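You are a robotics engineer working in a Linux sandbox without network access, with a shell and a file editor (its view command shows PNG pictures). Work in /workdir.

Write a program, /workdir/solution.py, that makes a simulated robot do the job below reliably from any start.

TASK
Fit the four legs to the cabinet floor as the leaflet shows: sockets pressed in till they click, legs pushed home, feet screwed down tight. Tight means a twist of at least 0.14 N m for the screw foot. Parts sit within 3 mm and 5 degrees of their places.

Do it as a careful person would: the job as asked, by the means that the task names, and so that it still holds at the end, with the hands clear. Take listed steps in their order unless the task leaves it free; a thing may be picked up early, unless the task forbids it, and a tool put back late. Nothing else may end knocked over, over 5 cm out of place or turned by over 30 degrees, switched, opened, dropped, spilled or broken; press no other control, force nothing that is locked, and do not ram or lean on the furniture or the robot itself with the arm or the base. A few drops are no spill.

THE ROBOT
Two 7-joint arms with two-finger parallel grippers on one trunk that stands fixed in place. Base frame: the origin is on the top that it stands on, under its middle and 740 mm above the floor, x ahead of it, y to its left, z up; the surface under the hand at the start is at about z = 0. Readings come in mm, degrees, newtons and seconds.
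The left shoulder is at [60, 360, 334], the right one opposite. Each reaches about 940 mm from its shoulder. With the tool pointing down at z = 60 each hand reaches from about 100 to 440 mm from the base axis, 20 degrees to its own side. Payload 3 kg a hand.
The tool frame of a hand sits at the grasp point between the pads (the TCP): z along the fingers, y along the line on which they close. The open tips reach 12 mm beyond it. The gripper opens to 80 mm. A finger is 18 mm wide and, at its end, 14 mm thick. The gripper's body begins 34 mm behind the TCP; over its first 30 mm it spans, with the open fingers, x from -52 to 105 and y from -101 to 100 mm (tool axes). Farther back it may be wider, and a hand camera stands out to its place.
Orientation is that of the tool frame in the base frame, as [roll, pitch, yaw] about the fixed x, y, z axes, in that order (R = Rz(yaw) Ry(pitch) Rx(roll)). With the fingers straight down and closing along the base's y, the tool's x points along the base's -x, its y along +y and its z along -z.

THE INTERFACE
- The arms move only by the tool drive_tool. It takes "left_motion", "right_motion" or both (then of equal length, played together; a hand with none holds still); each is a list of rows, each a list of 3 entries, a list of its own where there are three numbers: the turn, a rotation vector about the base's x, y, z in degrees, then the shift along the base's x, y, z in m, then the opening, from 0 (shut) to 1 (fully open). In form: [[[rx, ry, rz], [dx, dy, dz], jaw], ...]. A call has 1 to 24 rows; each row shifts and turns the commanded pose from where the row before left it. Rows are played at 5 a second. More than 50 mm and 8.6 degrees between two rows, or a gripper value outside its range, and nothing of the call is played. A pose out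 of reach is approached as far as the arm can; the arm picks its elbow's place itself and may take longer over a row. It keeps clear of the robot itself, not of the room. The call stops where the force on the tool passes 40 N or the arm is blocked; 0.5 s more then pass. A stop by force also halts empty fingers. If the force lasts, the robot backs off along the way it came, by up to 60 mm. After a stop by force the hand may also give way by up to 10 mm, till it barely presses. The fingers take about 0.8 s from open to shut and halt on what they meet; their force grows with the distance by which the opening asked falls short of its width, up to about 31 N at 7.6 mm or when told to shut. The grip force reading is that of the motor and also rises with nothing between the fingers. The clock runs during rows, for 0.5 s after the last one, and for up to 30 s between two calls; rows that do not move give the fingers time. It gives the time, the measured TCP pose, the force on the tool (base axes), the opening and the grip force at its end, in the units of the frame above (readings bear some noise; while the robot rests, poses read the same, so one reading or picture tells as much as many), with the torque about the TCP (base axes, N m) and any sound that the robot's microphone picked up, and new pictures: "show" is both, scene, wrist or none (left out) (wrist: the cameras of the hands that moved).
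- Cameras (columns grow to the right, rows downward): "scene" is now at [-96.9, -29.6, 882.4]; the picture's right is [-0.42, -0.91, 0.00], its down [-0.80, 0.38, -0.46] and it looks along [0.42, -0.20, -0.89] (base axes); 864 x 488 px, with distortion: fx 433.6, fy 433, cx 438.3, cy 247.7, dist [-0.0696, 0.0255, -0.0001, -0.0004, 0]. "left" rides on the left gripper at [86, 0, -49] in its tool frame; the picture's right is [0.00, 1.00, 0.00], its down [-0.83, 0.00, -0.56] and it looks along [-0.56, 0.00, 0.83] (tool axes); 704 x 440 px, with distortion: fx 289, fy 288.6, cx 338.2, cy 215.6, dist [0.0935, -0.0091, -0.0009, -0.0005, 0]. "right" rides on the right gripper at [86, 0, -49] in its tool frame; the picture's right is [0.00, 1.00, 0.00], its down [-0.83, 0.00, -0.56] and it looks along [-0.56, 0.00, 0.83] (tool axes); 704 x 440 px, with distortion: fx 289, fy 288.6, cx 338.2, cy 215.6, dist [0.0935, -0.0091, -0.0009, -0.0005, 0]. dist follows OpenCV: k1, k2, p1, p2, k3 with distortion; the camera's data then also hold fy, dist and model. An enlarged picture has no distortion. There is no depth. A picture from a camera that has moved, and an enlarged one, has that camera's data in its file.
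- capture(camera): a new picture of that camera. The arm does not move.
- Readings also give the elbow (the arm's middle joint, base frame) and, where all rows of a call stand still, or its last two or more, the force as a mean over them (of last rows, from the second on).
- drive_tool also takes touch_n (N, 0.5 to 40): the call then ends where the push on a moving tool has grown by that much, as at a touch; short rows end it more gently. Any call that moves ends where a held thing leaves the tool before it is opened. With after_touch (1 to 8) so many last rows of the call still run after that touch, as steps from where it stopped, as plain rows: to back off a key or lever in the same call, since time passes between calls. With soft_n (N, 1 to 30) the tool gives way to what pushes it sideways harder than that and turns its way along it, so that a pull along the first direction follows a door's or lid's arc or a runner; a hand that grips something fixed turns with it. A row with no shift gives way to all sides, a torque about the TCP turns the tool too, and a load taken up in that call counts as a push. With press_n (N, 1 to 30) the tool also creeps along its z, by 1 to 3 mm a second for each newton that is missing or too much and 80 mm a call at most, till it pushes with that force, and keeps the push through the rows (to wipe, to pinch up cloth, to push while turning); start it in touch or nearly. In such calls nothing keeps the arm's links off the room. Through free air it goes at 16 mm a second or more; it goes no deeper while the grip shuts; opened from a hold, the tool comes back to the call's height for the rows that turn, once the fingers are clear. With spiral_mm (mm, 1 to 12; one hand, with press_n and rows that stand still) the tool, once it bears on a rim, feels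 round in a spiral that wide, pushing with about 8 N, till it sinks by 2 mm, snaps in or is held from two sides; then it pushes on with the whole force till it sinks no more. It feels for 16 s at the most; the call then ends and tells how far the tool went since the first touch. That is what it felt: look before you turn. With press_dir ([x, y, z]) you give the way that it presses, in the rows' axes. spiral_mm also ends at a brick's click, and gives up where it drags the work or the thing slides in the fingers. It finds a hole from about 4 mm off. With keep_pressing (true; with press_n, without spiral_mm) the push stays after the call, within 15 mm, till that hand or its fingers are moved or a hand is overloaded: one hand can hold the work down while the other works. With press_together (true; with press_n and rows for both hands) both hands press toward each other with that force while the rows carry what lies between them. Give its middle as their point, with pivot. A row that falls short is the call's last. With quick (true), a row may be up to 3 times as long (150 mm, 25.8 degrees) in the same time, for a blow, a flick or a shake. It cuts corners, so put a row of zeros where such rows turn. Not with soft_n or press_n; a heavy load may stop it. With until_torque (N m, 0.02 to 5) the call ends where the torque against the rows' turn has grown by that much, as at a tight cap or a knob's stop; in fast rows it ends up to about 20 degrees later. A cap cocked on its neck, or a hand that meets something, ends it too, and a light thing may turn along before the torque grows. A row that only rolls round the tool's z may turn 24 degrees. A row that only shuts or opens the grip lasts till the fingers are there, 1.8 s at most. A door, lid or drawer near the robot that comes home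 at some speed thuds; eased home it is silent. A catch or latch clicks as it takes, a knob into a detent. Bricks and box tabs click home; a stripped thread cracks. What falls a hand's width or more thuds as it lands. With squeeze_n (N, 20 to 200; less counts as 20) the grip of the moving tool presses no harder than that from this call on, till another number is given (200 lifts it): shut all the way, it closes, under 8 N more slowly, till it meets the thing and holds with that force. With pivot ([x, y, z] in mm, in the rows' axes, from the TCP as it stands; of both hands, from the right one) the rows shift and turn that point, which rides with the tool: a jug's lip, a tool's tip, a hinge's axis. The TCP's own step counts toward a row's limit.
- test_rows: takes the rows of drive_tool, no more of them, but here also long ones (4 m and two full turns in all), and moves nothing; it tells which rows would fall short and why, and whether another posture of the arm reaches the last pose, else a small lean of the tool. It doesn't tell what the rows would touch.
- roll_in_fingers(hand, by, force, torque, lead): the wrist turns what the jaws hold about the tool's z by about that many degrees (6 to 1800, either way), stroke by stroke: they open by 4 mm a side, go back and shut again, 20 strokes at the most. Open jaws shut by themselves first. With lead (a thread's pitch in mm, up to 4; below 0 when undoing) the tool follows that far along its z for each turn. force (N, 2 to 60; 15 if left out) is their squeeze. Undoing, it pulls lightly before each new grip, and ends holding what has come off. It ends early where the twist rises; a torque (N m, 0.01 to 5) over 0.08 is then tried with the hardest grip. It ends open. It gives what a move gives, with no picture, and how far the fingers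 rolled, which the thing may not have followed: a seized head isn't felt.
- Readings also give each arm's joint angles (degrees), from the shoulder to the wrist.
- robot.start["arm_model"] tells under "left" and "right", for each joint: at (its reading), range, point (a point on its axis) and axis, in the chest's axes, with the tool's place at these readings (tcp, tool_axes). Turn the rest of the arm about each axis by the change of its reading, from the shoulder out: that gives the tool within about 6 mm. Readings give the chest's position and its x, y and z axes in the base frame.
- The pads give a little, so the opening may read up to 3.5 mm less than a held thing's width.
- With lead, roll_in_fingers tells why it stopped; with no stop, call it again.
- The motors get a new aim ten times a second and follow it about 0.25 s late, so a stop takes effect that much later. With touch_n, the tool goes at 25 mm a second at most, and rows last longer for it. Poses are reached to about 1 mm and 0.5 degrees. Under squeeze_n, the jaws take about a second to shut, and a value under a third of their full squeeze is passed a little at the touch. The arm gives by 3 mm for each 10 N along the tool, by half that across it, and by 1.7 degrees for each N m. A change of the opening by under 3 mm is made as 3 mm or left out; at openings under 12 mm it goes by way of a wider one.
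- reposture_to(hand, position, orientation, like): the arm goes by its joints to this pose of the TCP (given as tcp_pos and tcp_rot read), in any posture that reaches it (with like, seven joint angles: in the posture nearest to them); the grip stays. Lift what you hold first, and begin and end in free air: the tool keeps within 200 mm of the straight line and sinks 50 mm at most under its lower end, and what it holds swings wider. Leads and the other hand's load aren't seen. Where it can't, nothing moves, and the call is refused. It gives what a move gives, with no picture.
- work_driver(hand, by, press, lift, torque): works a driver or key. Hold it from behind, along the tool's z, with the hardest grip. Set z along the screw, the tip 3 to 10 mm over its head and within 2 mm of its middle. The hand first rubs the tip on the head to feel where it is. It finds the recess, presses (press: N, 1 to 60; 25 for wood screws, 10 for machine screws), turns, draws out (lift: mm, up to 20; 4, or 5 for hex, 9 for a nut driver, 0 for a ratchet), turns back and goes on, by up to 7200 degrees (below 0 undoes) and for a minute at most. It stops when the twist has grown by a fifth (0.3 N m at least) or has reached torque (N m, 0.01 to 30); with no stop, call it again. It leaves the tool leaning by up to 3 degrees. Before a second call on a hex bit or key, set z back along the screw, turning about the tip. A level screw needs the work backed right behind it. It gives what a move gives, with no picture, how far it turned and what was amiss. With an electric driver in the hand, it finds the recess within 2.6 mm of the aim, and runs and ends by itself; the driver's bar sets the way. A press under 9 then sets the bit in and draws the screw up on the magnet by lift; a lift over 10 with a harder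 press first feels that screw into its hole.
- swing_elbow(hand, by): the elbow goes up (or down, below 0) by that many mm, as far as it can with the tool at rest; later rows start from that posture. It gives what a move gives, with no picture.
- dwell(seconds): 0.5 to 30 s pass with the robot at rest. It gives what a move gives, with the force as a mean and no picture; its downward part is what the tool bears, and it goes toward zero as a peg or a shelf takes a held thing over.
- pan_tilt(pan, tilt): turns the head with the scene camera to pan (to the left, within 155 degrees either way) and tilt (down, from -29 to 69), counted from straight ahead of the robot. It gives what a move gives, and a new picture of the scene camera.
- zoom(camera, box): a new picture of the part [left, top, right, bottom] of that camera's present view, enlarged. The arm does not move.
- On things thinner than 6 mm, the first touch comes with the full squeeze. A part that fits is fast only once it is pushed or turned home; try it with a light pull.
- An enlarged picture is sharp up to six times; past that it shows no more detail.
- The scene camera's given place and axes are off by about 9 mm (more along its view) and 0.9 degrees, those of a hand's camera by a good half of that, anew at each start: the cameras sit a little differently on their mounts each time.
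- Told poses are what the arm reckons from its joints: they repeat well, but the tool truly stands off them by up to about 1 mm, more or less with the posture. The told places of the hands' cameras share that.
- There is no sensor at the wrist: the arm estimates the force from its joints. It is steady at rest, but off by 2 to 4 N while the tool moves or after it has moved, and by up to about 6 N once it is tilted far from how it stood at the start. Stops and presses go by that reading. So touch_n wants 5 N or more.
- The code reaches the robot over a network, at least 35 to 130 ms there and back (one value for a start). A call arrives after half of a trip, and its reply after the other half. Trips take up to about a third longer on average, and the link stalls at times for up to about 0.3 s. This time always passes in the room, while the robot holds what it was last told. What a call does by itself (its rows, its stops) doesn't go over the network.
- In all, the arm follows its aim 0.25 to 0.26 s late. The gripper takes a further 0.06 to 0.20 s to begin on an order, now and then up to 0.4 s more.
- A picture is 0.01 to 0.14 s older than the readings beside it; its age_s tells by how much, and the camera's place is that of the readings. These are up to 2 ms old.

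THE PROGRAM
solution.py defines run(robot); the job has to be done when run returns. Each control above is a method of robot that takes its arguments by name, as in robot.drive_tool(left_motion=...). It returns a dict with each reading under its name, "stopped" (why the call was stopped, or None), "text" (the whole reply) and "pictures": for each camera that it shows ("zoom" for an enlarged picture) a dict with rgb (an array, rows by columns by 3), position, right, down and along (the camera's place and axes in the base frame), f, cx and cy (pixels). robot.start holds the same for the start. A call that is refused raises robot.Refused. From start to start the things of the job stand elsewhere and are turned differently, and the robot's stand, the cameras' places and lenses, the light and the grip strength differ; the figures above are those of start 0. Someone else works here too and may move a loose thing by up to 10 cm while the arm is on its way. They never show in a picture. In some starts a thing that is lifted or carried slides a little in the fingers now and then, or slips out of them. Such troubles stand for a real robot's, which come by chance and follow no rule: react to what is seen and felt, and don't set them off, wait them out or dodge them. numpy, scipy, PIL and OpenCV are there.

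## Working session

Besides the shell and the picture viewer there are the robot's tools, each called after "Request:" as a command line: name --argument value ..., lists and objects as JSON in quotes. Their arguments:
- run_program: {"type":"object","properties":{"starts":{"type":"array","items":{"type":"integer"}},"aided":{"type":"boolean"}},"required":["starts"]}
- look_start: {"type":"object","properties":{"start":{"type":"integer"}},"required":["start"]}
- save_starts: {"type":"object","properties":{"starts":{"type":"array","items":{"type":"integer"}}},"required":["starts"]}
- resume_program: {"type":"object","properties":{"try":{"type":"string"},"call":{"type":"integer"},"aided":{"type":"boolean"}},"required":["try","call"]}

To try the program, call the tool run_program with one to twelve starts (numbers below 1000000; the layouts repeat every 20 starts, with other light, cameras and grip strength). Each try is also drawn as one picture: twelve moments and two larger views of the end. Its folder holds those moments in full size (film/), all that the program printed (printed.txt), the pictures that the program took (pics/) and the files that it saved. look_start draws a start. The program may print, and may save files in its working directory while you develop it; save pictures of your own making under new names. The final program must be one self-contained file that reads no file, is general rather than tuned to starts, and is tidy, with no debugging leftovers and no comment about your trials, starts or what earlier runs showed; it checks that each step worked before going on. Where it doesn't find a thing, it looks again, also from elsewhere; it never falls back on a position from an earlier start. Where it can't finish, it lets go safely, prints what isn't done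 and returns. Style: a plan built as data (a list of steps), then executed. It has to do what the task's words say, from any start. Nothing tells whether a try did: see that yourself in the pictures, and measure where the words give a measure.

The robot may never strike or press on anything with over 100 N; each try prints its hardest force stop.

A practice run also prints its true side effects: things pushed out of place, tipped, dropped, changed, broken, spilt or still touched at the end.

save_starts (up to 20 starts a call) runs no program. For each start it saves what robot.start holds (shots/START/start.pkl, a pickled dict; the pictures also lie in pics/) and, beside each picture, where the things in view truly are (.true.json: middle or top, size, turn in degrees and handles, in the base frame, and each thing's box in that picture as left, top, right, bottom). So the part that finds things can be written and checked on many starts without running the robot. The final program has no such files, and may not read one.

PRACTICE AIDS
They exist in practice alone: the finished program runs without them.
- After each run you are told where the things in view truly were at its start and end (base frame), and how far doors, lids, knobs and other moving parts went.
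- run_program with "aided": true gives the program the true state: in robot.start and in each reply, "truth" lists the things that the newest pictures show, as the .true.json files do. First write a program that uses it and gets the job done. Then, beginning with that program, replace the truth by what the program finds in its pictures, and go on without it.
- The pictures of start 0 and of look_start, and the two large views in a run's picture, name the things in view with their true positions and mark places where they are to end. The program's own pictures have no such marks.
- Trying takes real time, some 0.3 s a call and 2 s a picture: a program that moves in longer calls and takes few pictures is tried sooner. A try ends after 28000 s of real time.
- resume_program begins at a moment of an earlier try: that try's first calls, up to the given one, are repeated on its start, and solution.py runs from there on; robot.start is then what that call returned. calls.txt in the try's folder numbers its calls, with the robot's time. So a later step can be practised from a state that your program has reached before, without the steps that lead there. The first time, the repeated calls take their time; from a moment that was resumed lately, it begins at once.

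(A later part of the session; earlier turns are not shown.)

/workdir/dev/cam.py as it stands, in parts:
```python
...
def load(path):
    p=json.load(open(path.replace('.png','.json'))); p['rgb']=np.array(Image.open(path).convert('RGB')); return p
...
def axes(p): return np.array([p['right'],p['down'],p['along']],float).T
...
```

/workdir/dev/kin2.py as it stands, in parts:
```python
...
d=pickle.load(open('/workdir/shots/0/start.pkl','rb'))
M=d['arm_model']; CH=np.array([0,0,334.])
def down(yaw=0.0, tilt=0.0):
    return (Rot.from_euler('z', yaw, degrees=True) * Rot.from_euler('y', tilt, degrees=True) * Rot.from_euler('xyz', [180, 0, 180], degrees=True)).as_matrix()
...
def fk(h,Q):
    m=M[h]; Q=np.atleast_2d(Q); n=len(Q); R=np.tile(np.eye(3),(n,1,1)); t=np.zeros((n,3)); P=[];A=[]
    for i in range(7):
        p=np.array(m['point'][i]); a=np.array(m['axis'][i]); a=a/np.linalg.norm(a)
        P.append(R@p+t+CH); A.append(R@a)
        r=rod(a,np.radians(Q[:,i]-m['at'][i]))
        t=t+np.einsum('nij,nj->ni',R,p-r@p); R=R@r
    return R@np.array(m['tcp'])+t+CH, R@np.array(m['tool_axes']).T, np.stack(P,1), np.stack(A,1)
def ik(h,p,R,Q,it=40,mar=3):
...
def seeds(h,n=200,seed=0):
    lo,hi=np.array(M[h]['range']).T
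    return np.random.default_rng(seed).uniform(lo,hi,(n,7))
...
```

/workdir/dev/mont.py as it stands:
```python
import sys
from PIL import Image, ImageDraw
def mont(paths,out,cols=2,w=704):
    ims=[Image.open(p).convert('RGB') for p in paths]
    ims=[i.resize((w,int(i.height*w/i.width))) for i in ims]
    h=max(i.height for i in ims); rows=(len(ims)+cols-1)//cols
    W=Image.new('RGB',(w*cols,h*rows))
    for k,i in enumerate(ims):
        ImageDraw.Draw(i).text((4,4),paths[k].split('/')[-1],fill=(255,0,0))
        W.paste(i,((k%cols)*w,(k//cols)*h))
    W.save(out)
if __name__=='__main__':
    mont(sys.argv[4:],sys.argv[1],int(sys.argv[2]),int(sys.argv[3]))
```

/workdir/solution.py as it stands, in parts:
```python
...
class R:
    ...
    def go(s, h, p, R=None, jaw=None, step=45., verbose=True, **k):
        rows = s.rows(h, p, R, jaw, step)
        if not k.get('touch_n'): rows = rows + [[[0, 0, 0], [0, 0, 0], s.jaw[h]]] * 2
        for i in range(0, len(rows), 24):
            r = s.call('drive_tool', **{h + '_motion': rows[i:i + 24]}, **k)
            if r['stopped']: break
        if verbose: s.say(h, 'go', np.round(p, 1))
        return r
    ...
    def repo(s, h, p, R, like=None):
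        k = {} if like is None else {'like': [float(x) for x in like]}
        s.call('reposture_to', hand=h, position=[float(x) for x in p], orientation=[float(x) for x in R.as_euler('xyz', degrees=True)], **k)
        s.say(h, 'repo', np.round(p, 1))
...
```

```bash
cd /workdir; cat dev/search.py; cat runs/012_start0/pics/208_left.json; cat dev/last.sh; ls runs/012_start0
```

```text
from kin2 import *
import sys
np.set_printoptions(suppress=True,precision=0,linewidth=200)
def hand_spheres():
    S=[]
    for y in np.linspace(-82,82,9):
        for b in (54,88): S.append([0,y,-b,19])
    S+= [[90,0,-65,19],[-41,0,-55,14],[-41,0,-72,14]]
    for b in (130,150,180,210,250): S.append([0,0,-b,45])
    return np.array(S,float)
HS=hand_spheres()
def clear(h,Q,dx,target):
    T,R,P,A=fk(h,Q)
    C=[T[:,None]+np.einsum('nij,kj->nki',R,HS[:,:3])]; r=[HS[:,3]]
    for u in np.linspace(0,1,6): C.append((P[:,4]*(1-u)+P[:,3]*u)[:,None]); r.append([62])
    for u in (-60,60): C.append((P[:,4]+A[:,5]*u)[:,None]); r.append([52])
    for u in (-50,50): C.append((P[:,3]+A[:,3]*u)[:,None]); r.append([60])
    C=np.concatenate(C,1); r=np.concatenate(r)
    def box(lo,hi):
        lo=np.array(lo)+[dx,0,0]; hi=np.array(hi)+[dx,0,0]
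        return np.linalg.norm(np.maximum(0,np.maximum(lo-C,C-hi)),axis=2)-r
    D=[C[...,2]-r-12,box([206,-401,0],[436,-51,31]),box([180,-7,0],[465,160,36]),box([180,-612,0],[465,-445,36]),
       box([492,-790,0],[700,-290,40]),box([530,-790,0],[700,-290,150]),box([560,-790,0],[700,-290,265]),box([530,-265,0],[720,155,60]),box([570,-265,0],[720,155,265])]
    for x in (251,391):
        for y in (-96,-356):
            if (x,y)==target: continue
            ax=np.hypot(C[...,0]-x-dx,C[...,1]-y)
            D.append(np.hypot(np.maximum(0,ax-14),np.maximum(0,C[...,2]-112))-r)
            D.append(np.hypot(np.maximum(0,ax-23),np.maximum(0,np.abs(C[...,2]-120)-8))-r)
    room=np.min(D,axis=(0,2))
    sp=[]
    for c,rr in (([60,360],90),([60,-360],90),([-20,0],60)):
        sp.append(np.hypot(np.hypot(C[...,0]-c[0],C[...,1]-c[1]),np.maximum(0,C[...,2]-(334 if c[1] else 900)))-r-rr)
    return room,np.min(sp,axis=(0,2))
if __name__=='__main__':
  for name,t in (('NL',(251,-96)),('FL',(391,-96)),('NR',(251,-356)),('FR',(391,-356))):
    for h in ('left','right'):
        for az in range(-180,180,15):   # direction in which the tool points
            out=[]
            for dx in (0,50):
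                R=down(az+180,87); p=np.array([t[0]+dx,t[1],88.])-R[:,2]*2
                Q,e=ik(h,p,R,seeds(h,150)); Q=Q[e<1]
                if not len(Q): break
                room,selfc=clear(h,Q,dx,t); m=margin(h,Q)
                ok=(room>3)&(selfc>-10)
                if not ok.any(): break
                sc=np.where(ok,np.minimum(m,30)+np.minimum(room,10)+np.minimum(selfc,30)*.3-np.abs(Q[:,2])*.02,-99); i=sc.argmax()
                out.append(f'{Q[i]} m{m[i]:.0f} room{room[i]:.0f} self{selfc[i]:.0f} elbow{fk(h,Q[i])[2][0,3]}')
            if len(out)==2: print(name,h,az,' | '.join(out),flush=True)
{"position": [265.1, -57.4, 174.9], "right": [-0.939, 0.3439, -0.0048], "down": [0.2251, 0.604, -0.7646], "along": [-0.26, -0.7189, -0.6446], "f": 289.0, "cx": 338.2, "cy": 215.6, "fy": 288.6, "dist": [0.0935, -0.0091, -0.0009, -0.0005, 0], "model": "radial", "age_s": 0.036}#!/bin/bash
d=$(ls -d /workdir/runs/* | tail -1); echo $d; sed -e 's/ q \[[^]]*\]//' -e 's/ stop None//' -e 's/; the commanded pose now lies.*//' $d/printed.txt | cut -c1-${1:-260}; ls $d/pics/*.png | xargs -n1 basename | tr '\n' ' '
calls.txt
film
film.png
pics
printed.txt
solution.py
```

```bash
cd /workdir/dev; python3 -c "
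from kin2 import *
np.set_printoptions(suppress=True,precision=0,linewidth=200)
for p,yaw in (([230,-680,360],-60),([250,-660,380],-50),([300,-640,360],-40),([330,-600,360],-30)):
    Q,e=ik('right',np.array(p,float),down(yaw),seeds('right',600)); Q=Q[e<1]
    Q=Q[(abs(Q[:,4])<90)&(abs(Q[:,2])<120)]
    i=np.argsort(abs(Q[:,0]-0))[:3]
    for q in Q[i]: print(p,q,fk('right',q)[2][0,3])
for p,yaw in (([350,380,360],0),):
    Q,e=ik('left',np.array(p,float),down(yaw),seeds('left',600)); Q=Q[e<1]
    i=np.argsort(abs(Q[:,2]))[:3]
    for q in Q[i]: print(p,q,fk('left',q)[2][0,3])
# tilt needed
for h,t in (('left',(216,124,57)),('left',(216,29,57)),('right',(216,-481,57)),('right',(216,-576,57)),('right',(321,-481,50)),('right',(266,-481,57)),('right',(391,-356,50)),('right',(391,-356,100))):
    b=np.array([60,360 if h=='left' else -360]); d=np.array(t[:2])-b; az=np.degrees(np.arctan2(d[1],d[0]))
    out=[]
    for tilt in range(0,45,5):
        R=down(az,tilt); W=np.array(t)-207*R[:,2]+88*R[:,0]
        out.append(np.linalg.norm(W-[*b,334]))
    print(h,t,round(az),np.array(out))
"; cd ..; python3 - <<'E'
import pickle
d=pickle.load(open('/workdir/shots/0/start.pkl','rb'))
for k,v in d['pictures']['left'].items():
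    if k!='rgb': print(k,type(v),v)
E
```

```text
[230, -680, 360] [ -0. -57. -49. 145. -39.  83.  34.] [-174. -421.  554.]
[230, -680, 360] [ -1. -56. -49. 145. -39.  82.  33.] [-173. -419.  555.]
[230, -680, 360] [ -1. -56. -48. 145. -38.  82.  33.] [-171. -416.  558.]
[250, -660, 380] [  0. -55. -44. 144. -35.  83.  26.] [-165. -419.  564.]
[250, -660, 380] [ -0. -54. -44. 144. -35.  83.  25.] [-163. -416.  566.]
[250, -660, 380] [  0. -55. -44. 143. -35.  84.  26.] [-165. -419.  563.]
[300, -640, 360] [ -0. -46. -41. 145. -29.  75.  17.] [-123. -414.  599.]
[300, -640, 360] [  0. -46. -42. 145. -30.  75.  17.] [-124. -416.  598.]
[300, -640, 360] [ -0. -45. -41. 145. -29.  74.  17.] [-122. -413.  600.]
[330, -600, 360] [ -0. -43. -35. 147. -24.  73.  10.] [-107. -407.  611.]
[330, -600, 360] [  2. -44. -37. 146. -26.  73.  12.] [-111. -415.  607.]
[330, -600, 360] [ -3. -42. -33. 147. -23.  72.   9.] [-103. -398.  614.]
[350, 380, 360] [ -5. -50.   0. 157.   0.  73.  -4.] [-128.  344.  601.]
[350, 380, 360] [ -5. -50.   1. 157.   1.  73.  -4.] [-128.  343.  601.]
[350, 380, 360] [ -5. -50.   1. 157.   1.  73.  -5.] [-128.  342.  601.]
left (216, 124, 57) -57 [207. 222. 239. 257. 276. 295. 315. 334. 354.]
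left (216, 29, 57) -65 [287. 303. 320. 339. 358. 377. 397. 416. 436.]
right (216, -481, 57) -38 [130. 143. 158. 175. 193. 212. 231. 251. 270.]
right (216, -576, 57) -54 [192. 207. 223. 241. 260. 279. 299. 318. 338.]
right (321, -481, 50) -25 [214. 229. 246. 263. 282. 301. 321. 340. 360.]
right (266, -481, 57) -30 [166. 181. 197. 214. 233. 252. 272. 291. 311.]
right (391, -356, 50) 1 [255. 271. 288. 306. 325. 344. 363. 383. 403.]
right (391, -356, 100) 1 [245. 262. 281. 300. 319. 339. 358. 378. 397.]
position <class 'numpy.ndarray'> [392.7 -81.5 304.5]
right <class 'numpy.ndarray'> [-2.5e-03  1.0e+00 -4.0e-04]
down <class 'numpy.ndarray'> [0.8262 0.0023 0.5633]
along <class 'numpy.ndarray'> [ 0.5632  0.001  -0.8262]
f <class 'float'> 289.0
cx <class 'float'> 338.2
cy <class 'float'> 215.6
fy <class 'float'> 288.6
dist <class 'numpy.ndarray'> [ 0.0935 -0.0091 -0.0009 -0.0005  0.    ]
model <class 'str'> radial
age_s <class 'float'> 0.026
```

```bash
mkdir -p /workdir/src; cd /workdir/src; cat > 10_vision.py <<'E'
# ---------------------------------------------------------------- seeing

class View:
    """One picture with its camera; `mount` corrects the camera's place and turn in its own axes."""

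    def __init__(self, picture, mount=np.zeros(6)):
        self.picture = picture
        self.rgb = picture['rgb'].astype(np.float32)
        self.remount(mount)

    def remount(self, mount):
        told = np.array([self.picture[k] for k in ('right', 'down', 'along')], float).T
        self.eye = self.picture['position'] + told @ mount[:3]
        self.axes = told @ Rot.from_rotvec(mount[3:], degrees=True).as_matrix()

    def project(self, points):
        p, c = self.picture, (points - self.eye) @ self.axes
        depth = np.maximum(c[..., 2], 1.0)
        x, y = np.clip(c[..., 0] / depth, -1.8, 1.8), np.clip(c[..., 1] / depth, -1.8, 1.8)
        k1, k2, p1, p2, k3 = p['dist']
        r2 = x * x + y * y
        gain = 1 + r2 * (k1 + r2 * (k2 + r2 * k3))
        u = x * gain + 2 * p1 * x * y + p2 * (r2 + 2 * x * x)
        v = y * gain + p1 * (r2 + 2 * y * y) + 2 * p2 * x * y
        return np.stack([p['f'] * u + p['cx'], p['fy'] * v + p['cy']], -1)

    def sample(self, pixels):
        """Colours at a 2-D array of pixel places, NaN outside the picture."""
        return cv2.remap(self.rgb, pixels.astype(np.float32), None, cv2.INTER_LINEAR,
                         borderMode=cv2.BORDER_CONSTANT, borderValue=(np.nan,) * 3)

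    def scale(self, point):
        """Pixels per millimetre at a point."""
        return self.picture['f'] / np.linalg.norm(point - self.eye)


def dark_spots(view, centre, reach, radius, most=14):
    """Middles of dark round spots of about that radius on the level of `centre`, best first."""
    step = radius / 5
    ticks = np.arange(-reach - 2 * radius, reach + 2 * radius, step)
    grid = centre + np.stack([*np.meshgrid(ticks, ticks), np.zeros((len(ticks),) * 2)], -1)
    light = cv2.GaussianBlur(np.log(view.sample(view.project(grid))[..., 0] + 20), (3, 3), 0)

    def ring(cells, count):
        return np.array([np.roll(light, (round(cells * np.sin(a)), round(cells * np.cos(a))), (0, 1))
                         for a in np.arange(count) * 2 * np.pi / count])

    score = np.nan_to_num(np.sort(ring(7, 12), 0)[3:9].mean(0) - np.maximum(ring(3, 8).mean(0), light))
    score[np.linalg.norm(grid - centre, axis=-1) > reach] = 0
    peaks = (score > 0.2) & (score == cv2.dilate(score, np.ones((9, 9))))
    return list(grid[peaks][np.argsort(-score[peaks])[:most]])


def outline(view, shape, top, axis):
    """Points of a round part's outline (as offsets from `top`) and their outward normals in the picture."""
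    u = unit(np.cross(axis, [0.6, 0.8, 0.0]))
    angles = np.arange(48)[:, None] * np.pi / 24
    circle = np.cos(angles) * u + np.sin(angles) * np.cross(axis, u)
    offsets, normals = [], []
    for rings in shape:
        points = np.concatenate([radius * circle + height * axis for radius, height in rings])
        pixels = view.project(top + points)
        hull = cv2.convexHull(pixels.astype(np.float32), returnPoints=False).ravel()
        for a, b in zip(hull, np.roll(hull, 1)):
            if abs(rings[a // 48][0] - rings[b // 48][0]) > 3:
                continue
            along = pixels[b] - pixels[a]
            normal = unit(np.array([along[1], -along[0]]))
            normal *= np.sign(normal @ (pixels[a] - pixels.mean(0)))
            count = max(1, int(np.linalg.norm(points[b] - points[a]) / 3))
            for share in (np.arange(count) + 0.5) / count:
                offsets.append(points[a] + share * (points[b] - points[a]))
                normals.append(normal)
    return np.array(offsets), np.array(normals)


def edges(view, pixels, normals, width):
    """For each pixel, the distance along its normal to the clearest edge, and that edge's strength."""
    ticks = np.arange(-width - 1.5, width + 1.6, 0.5)
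    colours = view.sample(pixels[:, None] + ticks[:, None] * normals[:, None])
    slope = np.nan_to_num(np.linalg.norm(colours[:, 4:] - colours[:, :-4], axis=-1)
                          / np.sqrt(colours[:, 2:-2].mean(-1) + 20))
    ticks, rows = ticks[2:-2], np.arange(len(pixels))
    best = 1 + (slope * (1 - 0.4 * (ticks / width) ** 2))[:, 1:-1].argmax(1)
    before, peak, after = slope[rows, best - 1], slope[rows, best], slope[rows, best + 1]
    shift = np.clip((after - before) / np.maximum(2 * peak - before - after, 1e-3), -1, 1) / 4
    return ticks[best] + shift, peak * (peak >= np.maximum(before, after))


def fit(view, shape, top, slack, free=np.eye(3)[:2], axis=UP, hinge=None):
    """Lay a part's outline on the picture's edges, from a guess that is up to `slack` mm off.

    The part may move along the rows of `free` and, with a hinge, lean about it.
    Gives its top, its axis, the share of its outline that was found, and the edge points.
    """
    width = max(2.0, slack * view.scale(top))
    for window in np.maximum(2.0, width * np.array([1, 0.7, 0.45, 0.3, 0.15, 0])):
        offsets, normals = outline(view, shape, top, axis)
        pixels = view.project(top + offsets)
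        gap, strength = edges(view, pixels, normals, window)
        moves = list(free) + ([] if hinge is None else [np.cross(hinge, offsets) * np.pi / 180])
        slopes = [np.sum((view.project(top + offsets + move) - pixels) * normals, 1) for move in moves]
        slopes = np.column_stack(slopes + [np.ones(len(gap))])
        damping = np.diag([0.05] * len(moves) + [20.0])
        miss = gap
        for spread in (window, window / 2, window / 4):
            weighted = slopes.T * np.minimum(strength / 3, 1) / (1 + (miss / spread) ** 2)
            change = np.linalg.solve(weighted @ slopes + damping, weighted @ gap)
            miss = gap - slopes @ change
        top = top + change[:len(free)] @ free
        if hinge is not None:
            axis = Rot.from_rotvec(hinge * change[-2], degrees=True).apply(axis)
    found = (np.abs(miss) < 0.9) & (strength > 1.5)
    return Sighting(top, axis, found.mean(), (pixels + gap[:, None] * normals)[found], offsets[found], normals[found])
E
cat > 00_head.py <<'E'
"""Fit four legs to a cabinet floor: press in the sockets, push the legs home, screw the feet tight.

Lengths are in mm and angles in degrees, in the robot's base frame.
"""
from collections import namedtuple
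from itertools import combinations, permutations

import cv2
import numpy as np
from scipy.optimize import least_squares
from scipy.spatial.transform import Rotation as Rot

UP = np.array([0.0, 0.0, 1.0])
Sighting = namedtuple('Sighting', 'top axis share pixels offsets normals')


def unit(vector):
    return vector / (np.linalg.norm(vector) + 1e-12)


E
cd /workdir; cat > dev/vt.py <<'E'
import sys, glob, json, numpy as np, cv2
from PIL import Image
ns={}
exec(open('/workdir/src/00_head.py').read()+open('/workdir/src/10_vision.py').read(),ns)
globals().update(ns)
def load(path):
    p=json.load(open(path.replace('.png','.json'))); p['rgb']=np.array(Image.open(path).convert('RGB'))
    for k in ('position','right','down','along','dist'):
        if k in p: p[k]=np.array(p[k],float)
    return p
def draw(im,view,s,k=1,col=(0,255,0)):
    for q in s.pixels: cv2.circle(im,tuple(np.round((q+0.5)*k*16-8).astype(int)),16,col,-1,cv2.LINE_AA,4)
E
cat > /tmp/t1.py <<'E'
import sys; sys.path.insert(0,'/workdir/dev')
from vt import *
import time
np.set_printoptions(suppress=True,precision=1)
SH=dict(hole=([[(7.5,0)]],31,7.5,0),socket=([[(26.5,-26),(26.5,-21),(20,0)]],62,25,-16),foot=([[(22.5,-14),(22.5,0)]],51,23,-7),leg=([[(14,0)],[(8,-2)]],99,9,0))
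for f in sys.argv[1:]:
    v=View(load(f)); im=v.picture['rgb'].copy(); print(f,v.eye)
    for name,(shape,z,r,dz) in SH.items():
        t=time.time()
        c=np.array([320,-226,z+dz]) if 'scene' in f else v.eye+v.axes[:,2]*(z+dz-v.eye[2])/v.axes[2,2]
        for p in dark_spots(v,c,420 if 'scene' in f else 200,r):
            s=fit(v,shape,p-dz*UP,r*0.4)
            if s.share>0.5:
                print('  ',name,p,s.top,round(s.share,2)); draw(im,v,s,col=dict(hole=(0,255,0),socket=(255,0,0),foot=(0,255,255),leg=(0,0,255))[name])
        print('  t',round(time.time()-t,2))
    Image.fromarray(im).save('/workdir/pics/o_'+f.split('/')[-1])
E
python3 /tmp/t1.py runs/004_start0/pics/006_scene.png runs/004_start0/pics/008_left.png runs/005_start0/pics/028_left.png runs/005_start0/pics/059_left.png; python3 dev/mont.py pics/m.png 2 800 pics/o_006_scene.png pics/o_008_left.png pics/o_028_left.png pics/o_059_left.png
```

```text
runs/004_start0/pics/006_scene.png [-96.9 -29.5 882.4]
   hole [255.5 -79.   31. ] [255.3 -79.2  31. ] 0.92
   hole [477.5  83.   31. ] [477.6  83.3  31. ] 0.71
   hole [395. -79.  31.] [395.3 -78.6  31. ] 0.9
   hole [ 590. -418.   31.] [ 589.5 -418.3   31. ] 0.62
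   hole [ 566. -391.   31.] [ 565.5 -392.3   31. ] 0.73
   hole [ 569.  -482.5   31. ] [ 567.9 -483.3   31. ] 0.69
   hole [ 620.  -392.5   31. ] [ 621.4 -392.2   31. ] 0.88
   hole [ 546.5 -455.5   31. ] [ 545.  -457.7   31. ] 0.56
   hole [ 393.5 -337.    31. ] [ 393.9 -337.1   31. ] 0.96
   hole [ 470.  -497.5   31. ] [ 472.2 -498.2   31. ] 0.83
   hole [497.   84.5  31. ] [495.9  84.3  31. ] 0.58
   hole [ 470.  -599.5   31. ] [ 471.7 -599.2   31. ] 0.9
   hole [ 344. -457.   31.] [ 345.  -459.9   31. ] 0.54
   hole [ 345.5 -482.5   31. ] [ 345.9 -479.6   31. ] 0.56
  t 0.2
   socket [220. 139.  46.] [220.9 141.2  62. ] 0.84
   socket [225.  49.  46.] [220.5  45.6  62. ] 0.86
  t 0.11
   foot [ 318.6 -544.8   44. ] [ 323.2 -554.1   51. ] 0.77
   foot [327.8 140.6  44. ] [326.7 141.8  51. ] 0.98
   foot [327.8  48.6  44. ] [326.1  46.2  51. ] 0.86
  t 0.11
  t 0.2
runs/004_start0/pics/008_left.png [141.   71.1 169.7]
   hole [252.8 -99.2  31. ] [ 252.9 -100.2   31. ] 0.83
  t 0.11
  t 0.1
   foot [225.8 132.3  44. ] [222.6 131.9  51. ] 0.58
   foot [308.6  31.1  44. ] [324.9  29.2  51. ] 0.66
   foot [313.2 118.5  44. ] [323.4 126.8  51. ] 0.52
  t 0.1
  t 0.18
runs/005_start0/pics/028_left.png [351.3  71.8 199.4]
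   hole [391.4 -97.6  31. ] [390.6 -98.5  31. ] 0.92
  t 0.11
  t 0.1
  t 0.11
  t 0.19
runs/005_start0/pics/059_left.png [245.8  71.7 198.4]
   hole [392.3 -99.2  31. ] [393.4 -99.2  31. ] 0.9
  t 0.11
  t 0.11
   foot [321.1 126.5  44. ] [319.8 125.9  51. ] 0.57
  t 0.11
   leg [426.8 127.1  99. ] [430.1 127.7  99. ] 0.51
  t 0.19
```

View /workdir/pics/m.png

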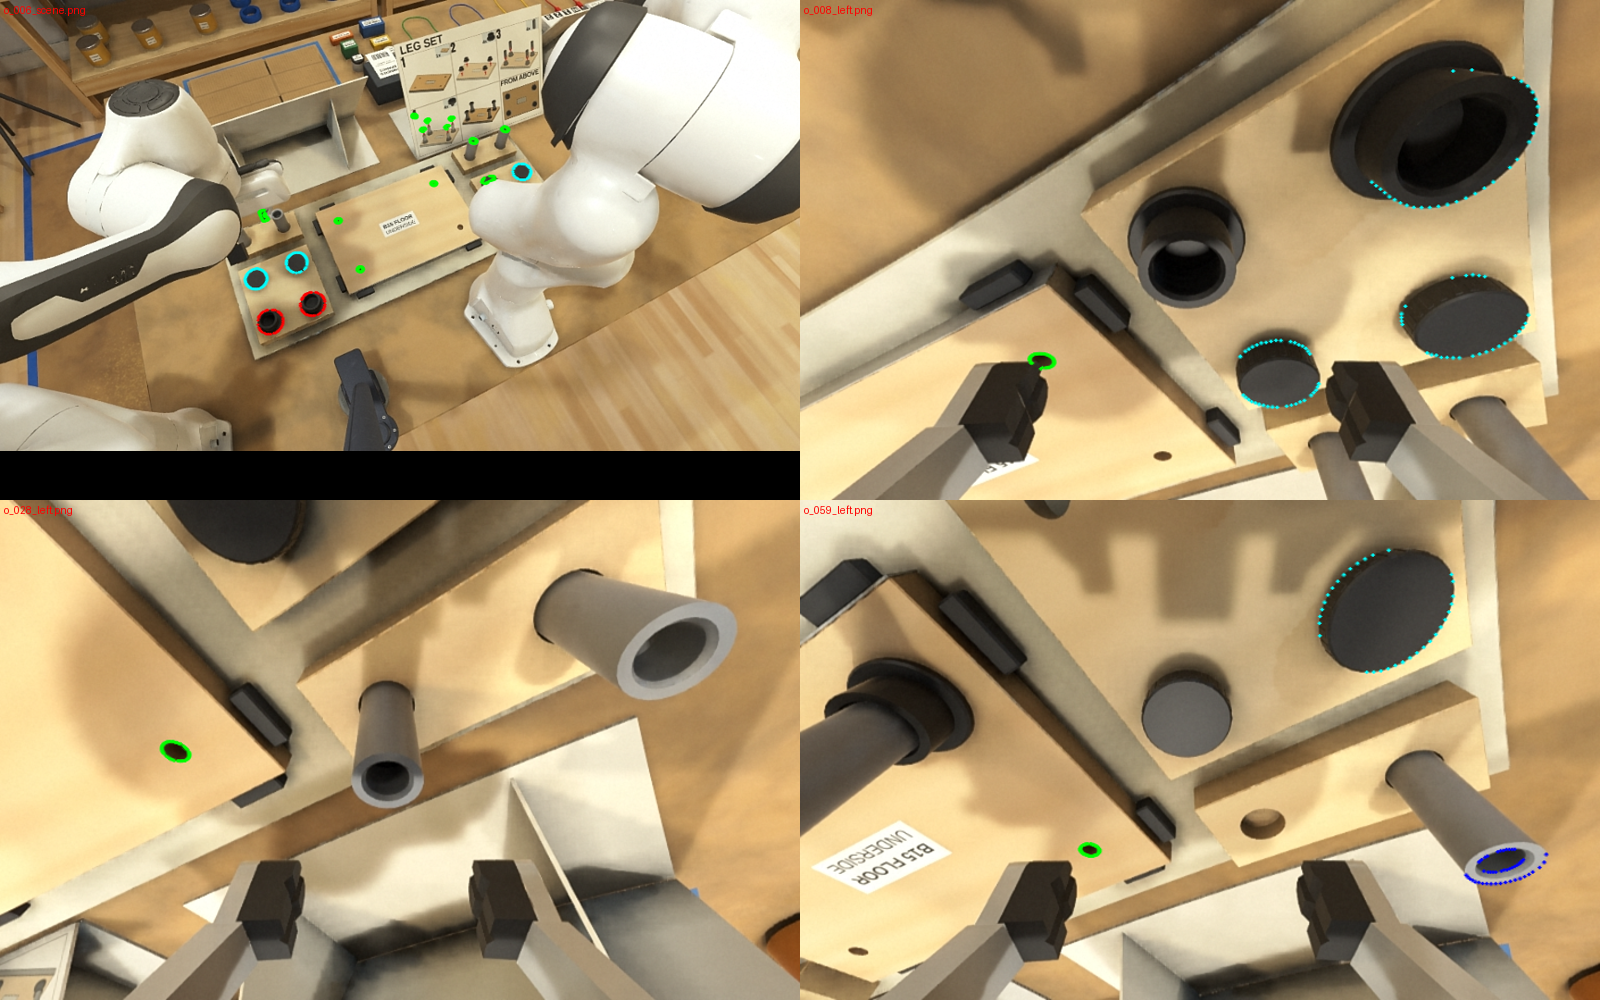

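```bash
cd /workdir/src; cat > 20_arm.py <<'E'
# ---------------------------------------------------------------- moving

def tool_turn(yaw, tilt=0.0):
    """Fingers down with the camera toward yaw + 180; a positive tilt lifts the camera's side."""
    return Rot.from_euler('ZYX', [yaw, tilt, 0], degrees=True) * Rot.from_euler('y', 180, degrees=True)


class Arm:
    """One arm, its camera and its newest readings (kept in `shared` for both arms)."""

    def __init__(self, robot, side, shared):
        self.robot, self.side, self.shared = robot, side, shared
        self.sign = 1 if side == 'left' else -1
        self.shoulder = robot.start['chest position'] + np.array(robot.start['arm_model'][side]['point'][1])
        self.mount = np.zeros(6)
        self.jaw = 1.0
        self.overdrive = np.zeros(3)
        self.parked = False

    def read(self, name):
        return np.array(self.shared[f'{self.side}_{name}'], float)

    @property
    def pos(self):
        return self.read('tcp_pos')

    @property
    def turn(self):
        return Rot.from_euler('xyz', self.read('tcp_rot'), degrees=True)

    def call(self, control, **arguments):
        reply = getattr(self.robot, control)(**arguments)
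        self.shared.update(reply)
        return reply

    def row(self, turn=(0, 0, 0), shift=(0, 0, 0)):
        return [[float(a) for a in turn], [float(a) / 1000 for a in shift], self.jaw]

    def drive(self, rows, **options):
        for first in range(0, len(rows), 24):
            reply = self.call('drive_tool', **{f'{self.side}_motion': rows[first:first + 24]}, **options)
            if reply['stopped']:
                break
        return reply

    def move(self, pos, turn=None, opening=None, step=45.0, **options):
        """Go straight to a pose, at `step` mm a row."""
        shift = pos - self.pos - self.overdrive
        self.overdrive = np.zeros(3)
        swing = np.zeros(3) if turn is None else (turn * self.turn.inv()).as_rotvec(degrees=True)
        count = int(np.ceil(max(np.linalg.norm(shift) / step, np.linalg.norm(swing) / 8.4, 1)))
        if opening is not None:
            self.jaw = opening / 80
        return self.drive([self.row(swing / count, shift / count)] * count + [self.row()], **options)

    def reposture(self, pos, turn, like):
        self.call('reposture_to', hand=self.side, position=[float(a) for a in pos],
                  orientation=[float(a) for a in turn.as_euler('xyz', degrees=True)], like=[float(a) for a in like])
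        self.overdrive = np.zeros(3)

    def bearing(self, point):
        return np.degrees(np.arctan2(*(point - self.shoulder)[1::-1]))

    def least_tilt(self, point):
        """The tilt that the tool needs at a point so that the wrist stays far enough from the shoulder."""
        for tilt in range(0, 41, 2):
            wrist = point + tool_turn(self.bearing(point), tilt).apply(WRIST)
            if np.linalg.norm(wrist - self.shoulder) > WRIST_ROOM:
                break
        return tilt

    def facing(self, target, distance, turn):
        """The place of the TCP from which the camera has `target` in its middle."""
        return target - turn.apply(CAMERA_PLACE + distance * CAMERA_AXIS)

    def look(self):
        return View(self.robot.capture(camera=self.side)['pictures'][self.side], self.mount)

    def enter(self, pos, turn):
        """Go by the joints to a pose over the work, in the plain elbow-up posture."""
        self.reposture(pos, turn, [-self.sign * self.bearing(pos), 0, 0, 135, 0, 45, 0])
        self.parked = False

    def park(self):
        if not self.parked:
            pos, yaw, like = PARKING[self.side]
            self.reposture(np.array(pos), tool_turn(yaw), like)
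            self.parked = True
E
cat >> 00_head.py <<'E'
WRIST, WRIST_ROOM = np.array([88.0, 0.0, -207.0]), 228.0
CAMERA_PLACE, CAMERA_AXIS = np.array([86.0, 0.0, -49.0]), np.array([-0.563, 0.0, 0.826])
PARKING = {'left': ([350.0, 380.0, 360.0], 0, [-5, -50, 0, 157, 0, 73, -4]),
           'right': ([300.0, -640.0, 360.0], -40, [0, -46, -41, 145, -29, 75, 17])}

E
cat > ../dev/d1.py <<'E'
def run(robot):
    shared = dict(robot.start)
    L, R = Arm(robot, 'left', shared), Arm(robot, 'right', shared)
    def say(a, *w): print(a.side, *w, shared['t'], a.pos, a.read('tcp_rot'), a.read('joint angles'), shared['stopped'], [l for l in shared['text'].split('\n') if 'reach' in l])
    C = [np.array(t['centre']) for t in robot.start['truth'] if t['name'] == 'cabinet floor'][0]; C[2] = 31
    for a in (L, R):
        a.move(np.array([*a.pos[:2], 360])); a.park(); say(a, 'park')
    robot.capture(camera='scene')
    for a, holes, sg in ((L, [(-70, 130), (-70, -130)], 1), (R, [(70, -130), (70, 130)], -1)):
        H = [C + [*h, 0] for h in holes]
        az = a.bearing(C); T = tool_turn(az, 34)
        a.enter(a.facing(C, 330, T), T); say(a, 'enter'); a.look()
        for h, dy, tilt, D in ((0, 0, 0, 170), (0, -100 * a.sign, 0, 170), (1, -100 * a.sign, 0, 200), (1, 0, 0, 170), (1, 80 * a.sign, 0, 170)):
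            T = tool_turn(a.bearing(H[h]) + dy, tilt)
            a.move(a.facing(H[h], D, T), T); say(a, 'cal', h, dy); a.look()
        P = C + [0, sg * 302, 5]; T = tool_turn(a.bearing(P), 34)
        a.move(a.pos + [0, 0, 130]); say(a, 'up')
        a.move(a.facing(P, 310, T), T); say(a, 'over'); a.look()
        for x, y, z in ((-105, 255, 62), (-105, 350, 62), (0, 350, 51), (105, 255, 99)):
            P = np.array([C[0] + x, C[1] + sg * y, z]); T = tool_turn(a.bearing(P), a.least_tilt(P))
            a.move(a.facing(P, 160, T), T); say(a, 'part', P, a.least_tilt(P)); a.look()
        a.move(a.pos + [0, 0, 80]); a.park(); say(a, 'park')
E
cd ..; cat src/00_head.py src/10_vision.py src/20_arm.py dev/d1.py > solution.py; python3 -c "
import solution as s, numpy as np
print(s.tool_turn(20,30).as_matrix()); import sys; sys.path.insert(0,'dev'); from kin2 import down; print(down(20,30))"
```

```text
[[-0.81379768 -0.34202014 -0.46984631]
 [-0.29619813  0.93969262 -0.17101007]
 [ 0.5         0.         -0.8660254 ]]
[[-8.13797681e-01 -3.42020143e-01 -4.69846310e-01]
 [-2.96198133e-01  9.39692621e-01 -1.71010072e-01]
 [ 5.00000000e-01  4.16333634e-17 -8.66025404e-01]]
```

Request:
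run_program --starts '[1,2,3,4]' --aided true

```text
start 1: the program crashed; ended at 7 s after 6 calls; force stops 0; side effects: none; picture: runs/013_start1/film.png
truly, at the start (base frame, mm): cabinet leg middle [476.0, 124.0, 62.0], turned -90.0 degrees; cabinet leg middle [476.0, 29.0, 62.0], turned -90.0 degrees; cabinet leg middle [476.0, -481.0, 62.0], turned -90.0 degrees; cabinet leg middle [476.0, -576.0, 62.0], turned -90.0 degrees; leg socket middle [266.0, 124.0, 44.0], turned -90.0 degrees; screw foot middle [371.0, 124.0, 35.0], turned -90.0 degrees; leg socket middle [266.0, 29.0, 44.0], turned -90.0 degrees; screw foot middle [371.0, 29.0, 35.0], turned -90.0 degrees; leg socket middle [266.0, -481.0, 44.0], turned -90.0 degrees; screw foot middle [371.0, -481.0, 35.0], turned -90.0 degrees; leg socket middle [266.0, -576.0, 44.0], turned -90.0 degrees; screw foot middle [371.0, -576.0, 35.0], turned -90.0 degrees; carton leaflet middle [676.0, -55.0, 133.0], turned 90.0 degrees; legs leaflet middle [649.0, -567.0, 133.0], turned -88.0 degrees; cabinet floor middle [371.0, -226.0, 22.0], turned -90.0 degrees; legs kit board middle [371.0, -226.0, 18.0], turned -90.0 degrees
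truly, at the end (base frame, mm): cabinet leg middle [476.0, 124.0, 62.0], turned -90.0 degrees; cabinet leg middle [476.0, 29.0, 62.0], turned -90.0 degrees; cabinet leg middle [476.0, -481.0, 62.0], turned -90.0 degrees; cabinet leg middle [476.0, -576.0, 62.0], turned -90.0 degrees; leg socket middle [266.0, 124.0, 44.0], turned -90.0 degrees; screw foot middle [371.0, 124.0, 35.0], turned -90.0 degrees; leg socket middle [266.0, 29.0, 44.0], turned -90.0 degrees; screw foot middle [371.0, 29.0, 35.0], turned -90.0 degrees; leg socket middle [266.0, -481.0, 44.0], turned -90.0 degrees; screw foot middle [371.0, -481.0, 35.0], turned -90.0 degrees; leg socket middle [266.0, -576.0, 44.0], turned -90.0 degrees; screw foot middle [371.0, -576.0, 35.0], turned -90.0 degrees; legs leaflet middle [649.0, -567.0, 133.0], turned -88.0 degrees
left park 3.5 [349.5 380.2 360. ] [ 1.8e+02  1.0e-01 -1.8e+02] [-4.10e+00 -5.00e+01  1.00e-01  1.57e+02  1.00e-01  7.29e+01 -4.00e+00] None []
right park 6.8 [ 300.  -639.7  360. ] [1.799e+02 1.000e-01 1.399e+02] [  0.3 -46.  -41.6 145.  -29.6  74.7  17.1] None []
Traceback (most recent call last):
  File "solution.py", line 239, in run
    a.enter(a.facing(C, 330, T), T); say(a, 'enter'); a.look()
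    ~~~~~~~^^^^^^^^^^^^^^^^^^^^^^^^
  File "solution.py", line 220, in enter
    self.reposture(pos, turn, [-self.sign * self.bearing(pos), 0, 0, 135, 0, 45, 0])
    ~~~~~~~~~~~~~~^^^^^^^^^^^^^^^^^^^^^^^^^^^^^^^^^^^^^^^^^^^^^^^^^^^^^^^^^^^^^^^^^^
  File "solution.py", line 196, in reposture
    self.call('reposture_to', hand=self.side, position=[float(a) for a in pos],
    ~~~~~~~~~^^^^^^^^^^^^^^^^^^^^^^^^^^^^^^^^^^^^^^^^^^^^^^^^^^^^^^^^^^^^^^^^^^
  File "solution.py", line 171, in call
    reply = getattr(self.robot, control)(**arguments)
Refused: it found no way there; nothing moved

start 2: the program crashed; ended at 7 s after 6 calls; force stops 0; side effects: none; picture: runs/013_start2/film.png
truly, at the start (base frame, mm): cabinet leg middle [426.0, 124.0, 62.0], turned -90.0 degrees; cabinet leg middle [426.0, 29.0, 62.0], turned -90.0 degrees; cabinet leg middle [426.0, -481.0, 62.0], turned -90.0 degrees; cabinet leg middle [426.0, -576.0, 62.0], turned -90.0 degrees; leg socket middle [216.0, 124.0, 44.0], turned -90.0 degrees; screw foot middle [321.0, 124.0, 35.0], turned -90.0 degrees; leg socket middle [216.0, 29.0, 44.0], turned -90.0 degrees; screw foot middle [321.0, 29.0, 35.0], turned -90.0 degrees; screw foot middle [321.0, -481.0, 35.0], turned -90.0 degrees; leg socket middle [216.0, -576.0, 44.0], turned -90.0 degrees; screw foot middle [321.0, -576.0, 35.0], turned -90.0 degrees; carton leaflet middle [626.0, -55.0, 133.0], turned 90.0 degrees; legs leaflet middle [597.0, -532.0, 133.0], turned -91.0 degrees; cabinet floor middle [321.0, -226.0, 22.0], turned -90.0 degrees; legs kit board middle [321.0, -226.0, 18.0], turned -90.0 degrees; parts carton back top flap middle [836.0, 30.0, 12.0], turned to 0.0 degrees (shut 90.0, open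 0.0)
truly, at the end (base frame, mm): cabinet leg middle [426.0, 124.0, 62.0], turned -90.0 degrees; cabinet leg middle [426.0, 29.0, 62.0], turned -90.0 degrees; cabinet leg middle [426.0, -481.0, 62.0], turned -90.0 degrees; cabinet leg middle [426.0, -576.0, 62.0], turned -90.0 degrees; leg socket middle [216.0, 124.0, 44.0], turned -90.0 degrees; screw foot middle [321.0, 124.0, 35.0], turned -90.0 degrees; leg socket middle [216.0, 29.0, 44.0], turned -90.0 degrees; screw foot middle [321.0, 29.0, 35.0], turned -90.0 degrees; leg socket middle [216.0, -481.0, 44.0], turned -90.0 degrees; screw foot middle [321.0, -481.0, 35.0], turned -90.0 degrees; leg socket middle [216.0, -576.0, 44.0], turned -90.0 degrees; screw foot middle [321.0, -576.0, 35.0], turned -90.0 degrees; legs leaflet middle [597.0, -532.0, 133.0], turned -91.0 degrees
truly, parts that move: parts carton back top flap turns from 90 (shut) to 0 (open) degrees: 0 at the start, 0 to 0 on the way, 0 at the end
left park 4.0 [349.6 379.9 359.7] [-180.     0.3  179.8] [-4.100e+00 -5.020e+01  1.000e-01  1.572e+02  1.000e-01  7.270e+01
 -4.200e+00] None []
right park 7.0 [ 299.5 -640.2  360.1] [179.9   0.  139.9] [ -0.7 -45.3 -41.  145.  -28.9  74.4  16.4] None []
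Traceback (most recent call last):
  File "solution.py", line 239, in run
    a.enter(a.facing(C, 330, T), T); say(a, 'enter'); a.look()
    ~~~~~~~^^^^^^^^^^^^^^^^^^^^^^^^
  File "solution.py", line 220, in enter
    self.reposture(pos, turn, [-self.sign * self.bearing(pos), 0, 0, 135, 0, 45, 0])
    ~~~~~~~~~~~~~~^^^^^^^^^^^^^^^^^^^^^^^^^^^^^^^^^^^^^^^^^^^^^^^^^^^^^^^^^^^^^^^^^^
  File "solution.py", line 196, in reposture
    self.call('reposture_to', hand=self.side, position=[float(a) for a in pos],
    ~~~~~~~~~^^^^^^^^^^^^^^^^^^^^^^^^^^^^^^^^^^^^^^^^^^^^^^^^^^^^^^^^^^^^^^^^^^
  File "solution.py", line 171, in call
    reply = getattr(self.robot, control)(**arguments)
Refused: it found no way there; nothing moved

start 3: the program crashed; ended at 8 s after 6 calls; force stops 0; side effects: none; picture: runs/013_start3/film.png
truly, at the start (base frame, mm): cabinet leg middle [426.0, 124.0, 62.0], turned -90.0 degrees; cabinet leg middle [426.0, 29.0, 62.0], turned -90.0 degrees; cabinet leg middle [426.0, -481.0, 62.0], turned -90.0 degrees; cabinet leg middle [426.0, -576.0, 62.0], turned -90.0 degrees; leg socket middle [216.0, 124.0, 44.0], turned -90.0 degrees; screw foot middle [321.0, 124.0, 35.0], turned -90.0 degrees; leg socket middle [216.0, 29.0, 44.0], turned -90.0 degrees; screw foot middle [321.0, 29.0, 35.0], turned -90.0 degrees; screw foot middle [321.0, -481.0, 35.0], turned -90.0 degrees; screw foot middle [321.0, -576.0, 35.0], turned -90.0 degrees; carton leaflet middle [626.0, -55.0, 133.0], turned 90.0 degrees; legs leaflet middle [604.0, -526.0, 133.0], turned -90.0 degrees; cabinet floor middle [321.0, -226.0, 22.0], turned -90.0 degrees; legs kit board middle [321.0, -226.0, 18.0], turned -90.0 degrees; parts carton back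 top flap middle [836.0, 30.0, 12.0], turned to 0.0 degrees (shut 90.0, open 0.0); parts carton left top flap middle [840.0, -175.0, 9.0], turned to 0.0 degrees (shut 90.0, open 0.0)
truly, at the end (base frame, mm): cabinet leg middle [426.0, 124.0, 62.0], turned -90.0 degrees; cabinet leg middle [426.0, 29.0, 62.0], turned -90.0 degrees; cabinet leg middle [426.0, -481.0, 62.0], turned -90.0 degrees; cabinet leg middle [426.0, -576.0, 62.0], turned -90.0 degrees; leg socket middle [216.0, 124.0, 44.0], turned -90.0 degrees; screw foot middle [321.0, 124.0, 35.0], turned -90.0 degrees; leg socket middle [216.0, 29.0, 44.0], turned -90.0 degrees; screw foot middle [321.0, 29.0, 35.0], turned -90.0 degrees; leg socket middle [216.0, -481.0, 44.0], turned -90.0 degrees; screw foot middle [321.0, -481.0, 35.0], turned -90.0 degrees; leg socket middle [216.0, -576.0, 44.0], turned -90.0 degrees; screw foot middle [321.0, -576.0, 35.0], turned -90.0 degrees; legs leaflet middle [604.0, -526.0, 133.0], turned -90.0 degrees
truly, parts that move: parts carton back top flap turns from 90 (shut) to 0 (open) degrees: 0 at the start, 0 to 0 on the way, 0 at the end; parts carton left top flap turns from 90 (shut) to 0 (open) degrees: 0 at the start, 0 to 0 on the way, 0 at the end
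left park 3.9 [349.8 379.8 359.5] [ 179.9    0.  -179.8] [-4.20e+00 -4.99e+01  3.00e-01  1.57e+02  1.00e-01  7.29e+01 -3.80e+00] None []
right park 7.4 [ 299.8 -640.2  360.1] [1.799e+02 1.000e-01 1.399e+02] [-1.00e-01 -4.57e+01 -4.14e+01  1.45e+02 -2.93e+01  7.45e+01  1.67e+01] None []
Traceback (most recent call last):
  File "solution.py", line 239, in run
    a.enter(a.facing(C, 330, T), T); say(a, 'enter'); a.look()
    ~~~~~~~^^^^^^^^^^^^^^^^^^^^^^^^
  File "solution.py", line 220, in enter
    self.reposture(pos, turn, [-self.sign * self.bearing(pos), 0, 0, 135, 0, 45, 0])
    ~~~~~~~~~~~~~~^^^^^^^^^^^^^^^^^^^^^^^^^^^^^^^^^^^^^^^^^^^^^^^^^^^^^^^^^^^^^^^^^^
  File "solution.py", line 196, in reposture
    self.call('reposture_to', hand=self.side, position=[float(a) for a in pos],
    ~~~~~~~~~^^^^^^^^^^^^^^^^^^^^^^^^^^^^^^^^^^^^^^^^^^^^^^^^^^^^^^^^^^^^^^^^^^
  File "solution.py", line 171, in call
    reply = getattr(self.robot, control)(**arguments)
Refused: it found no way there; nothing moved

start 4: the program crashed; ended at 7 s after 6 calls; force stops 0; side effects: none; picture: runs/013_start4/film.png
truly, at the start (base frame, mm): cabinet leg middle [476.0, 124.0, 62.0], turned -90.0 degrees; cabinet leg middle [476.0, 29.0, 62.0], turned -90.0 degrees; cabinet leg middle [476.0, -481.0, 62.0], turned -90.0 degrees; cabinet leg middle [476.0, -576.0, 62.0], turned -90.0 degrees; leg socket middle [266.0, 124.0, 44.0], turned -90.0 degrees; screw foot middle [371.0, 124.0, 35.0], turned -90.0 degrees; leg socket middle [266.0, 29.0, 44.0], turned -90.0 degrees; screw foot middle [371.0, 29.0, 35.0], turned -90.0 degrees; leg socket middle [266.0, -481.0, 44.0], turned -90.0 degrees; screw foot middle [371.0, -481.0, 35.0], turned -90.0 degrees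; leg socket middle [266.0, -576.0, 44.0], turned -90.0 degrees; screw foot middle [371.0, -576.0, 35.0], turned -90.0 degrees; carton leaflet middle [676.0, -55.0, 133.0], turned 90.0 degrees; cabinet floor middle [371.0, -226.0, 22.0], turned -90.0 degrees; legs kit board middle [371.0, -226.0, 18.0], turned -90.0 degrees; legs leaflet middle [657.0, -557.0, 133.0], turned -88.0 degrees
truly, at the end (base frame, mm): cabinet leg middle [476.0, 124.0, 62.0], turned -90.0 degrees; cabinet leg middle [476.0, 29.0, 62.0], turned -90.0 degrees; cabinet leg middle [476.0, -481.0, 62.0], turned -90.0 degrees; cabinet leg middle [476.0, -576.0, 62.0], turned -90.0 degrees; leg socket middle [266.0, 124.0, 44.0], turned -90.0 degrees; screw foot middle [371.0, 124.0, 35.0], turned -90.0 degrees; leg socket middle [266.0, 29.0, 44.0], turned -90.0 degrees; screw foot middle [371.0, 29.0, 35.0], turned -90.0 degrees; leg socket middle [266.0, -481.0, 44.0], turned -90.0 degrees; screw foot middle [371.0, -481.0, 35.0], turned -90.0 degrees; leg socket middle [266.0, -576.0, 44.0], turned -90.0 degrees; screw foot middle [371.0, -576.0, 35.0], turned -90.0 degrees
left park 4.3 [349.4 380.3 359.7] [-1.799e+02  1.000e-01  1.799e+02] [ -3.9 -50.1  -0.2 157.1   0.   72.9  -4.1] None []
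right park 7.2 [ 299.4 -640.1  359.3] [1.798e+02 1.000e-01 1.401e+02] [ -0.7 -45.4 -41.1 145.1 -28.9  74.3  16.2] None []
Traceback (most recent call last):
  File "solution.py", line 239, in run
    a.enter(a.facing(C, 330, T), T); say(a, 'enter'); a.look()
    ~~~~~~~^^^^^^^^^^^^^^^^^^^^^^^^
  File "solution.py", line 220, in enter
    self.reposture(pos, turn, [-self.sign * self.bearing(pos), 0, 0, 135, 0, 45, 0])
    ~~~~~~~~~~~~~~^^^^^^^^^^^^^^^^^^^^^^^^^^^^^^^^^^^^^^^^^^^^^^^^^^^^^^^^^^^^^^^^^^
  File "solution.py", line 196, in reposture
    self.call('reposture_to', hand=self.side, position=[float(a) for a in pos],
    ~~~~~~~~~^^^^^^^^^^^^^^^^^^^^^^^^^^^^^^^^^^^^^^^^^^^^^^^^^^^^^^^^^^^^^^^^^^
  File "solution.py", line 171, in call
    reply = getattr(self.robot, control)(**arguments)
Refused: it found no way there; nothing moved
```

```bash
cd /workdir; ls -l --time-style=full-iso runs | tail -5
```

```text
drwxr-xr-x 4 agent agent 4096 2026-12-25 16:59:06.747460659 +0000 012_start0
drwxr-xr-x 4 agent agent 4096 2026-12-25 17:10:59.055490703 +0000 013_start1
drwxr-xr-x 4 agent agent 4096 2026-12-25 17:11:00.695490772 +0000 013_start2
drwxr-xr-x 4 agent agent 4096 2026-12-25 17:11:01.051490787 +0000 013_start3
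drwxr-xr-x 4 agent agent 4096 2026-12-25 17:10:59.455490720 +0000 013_start4
```

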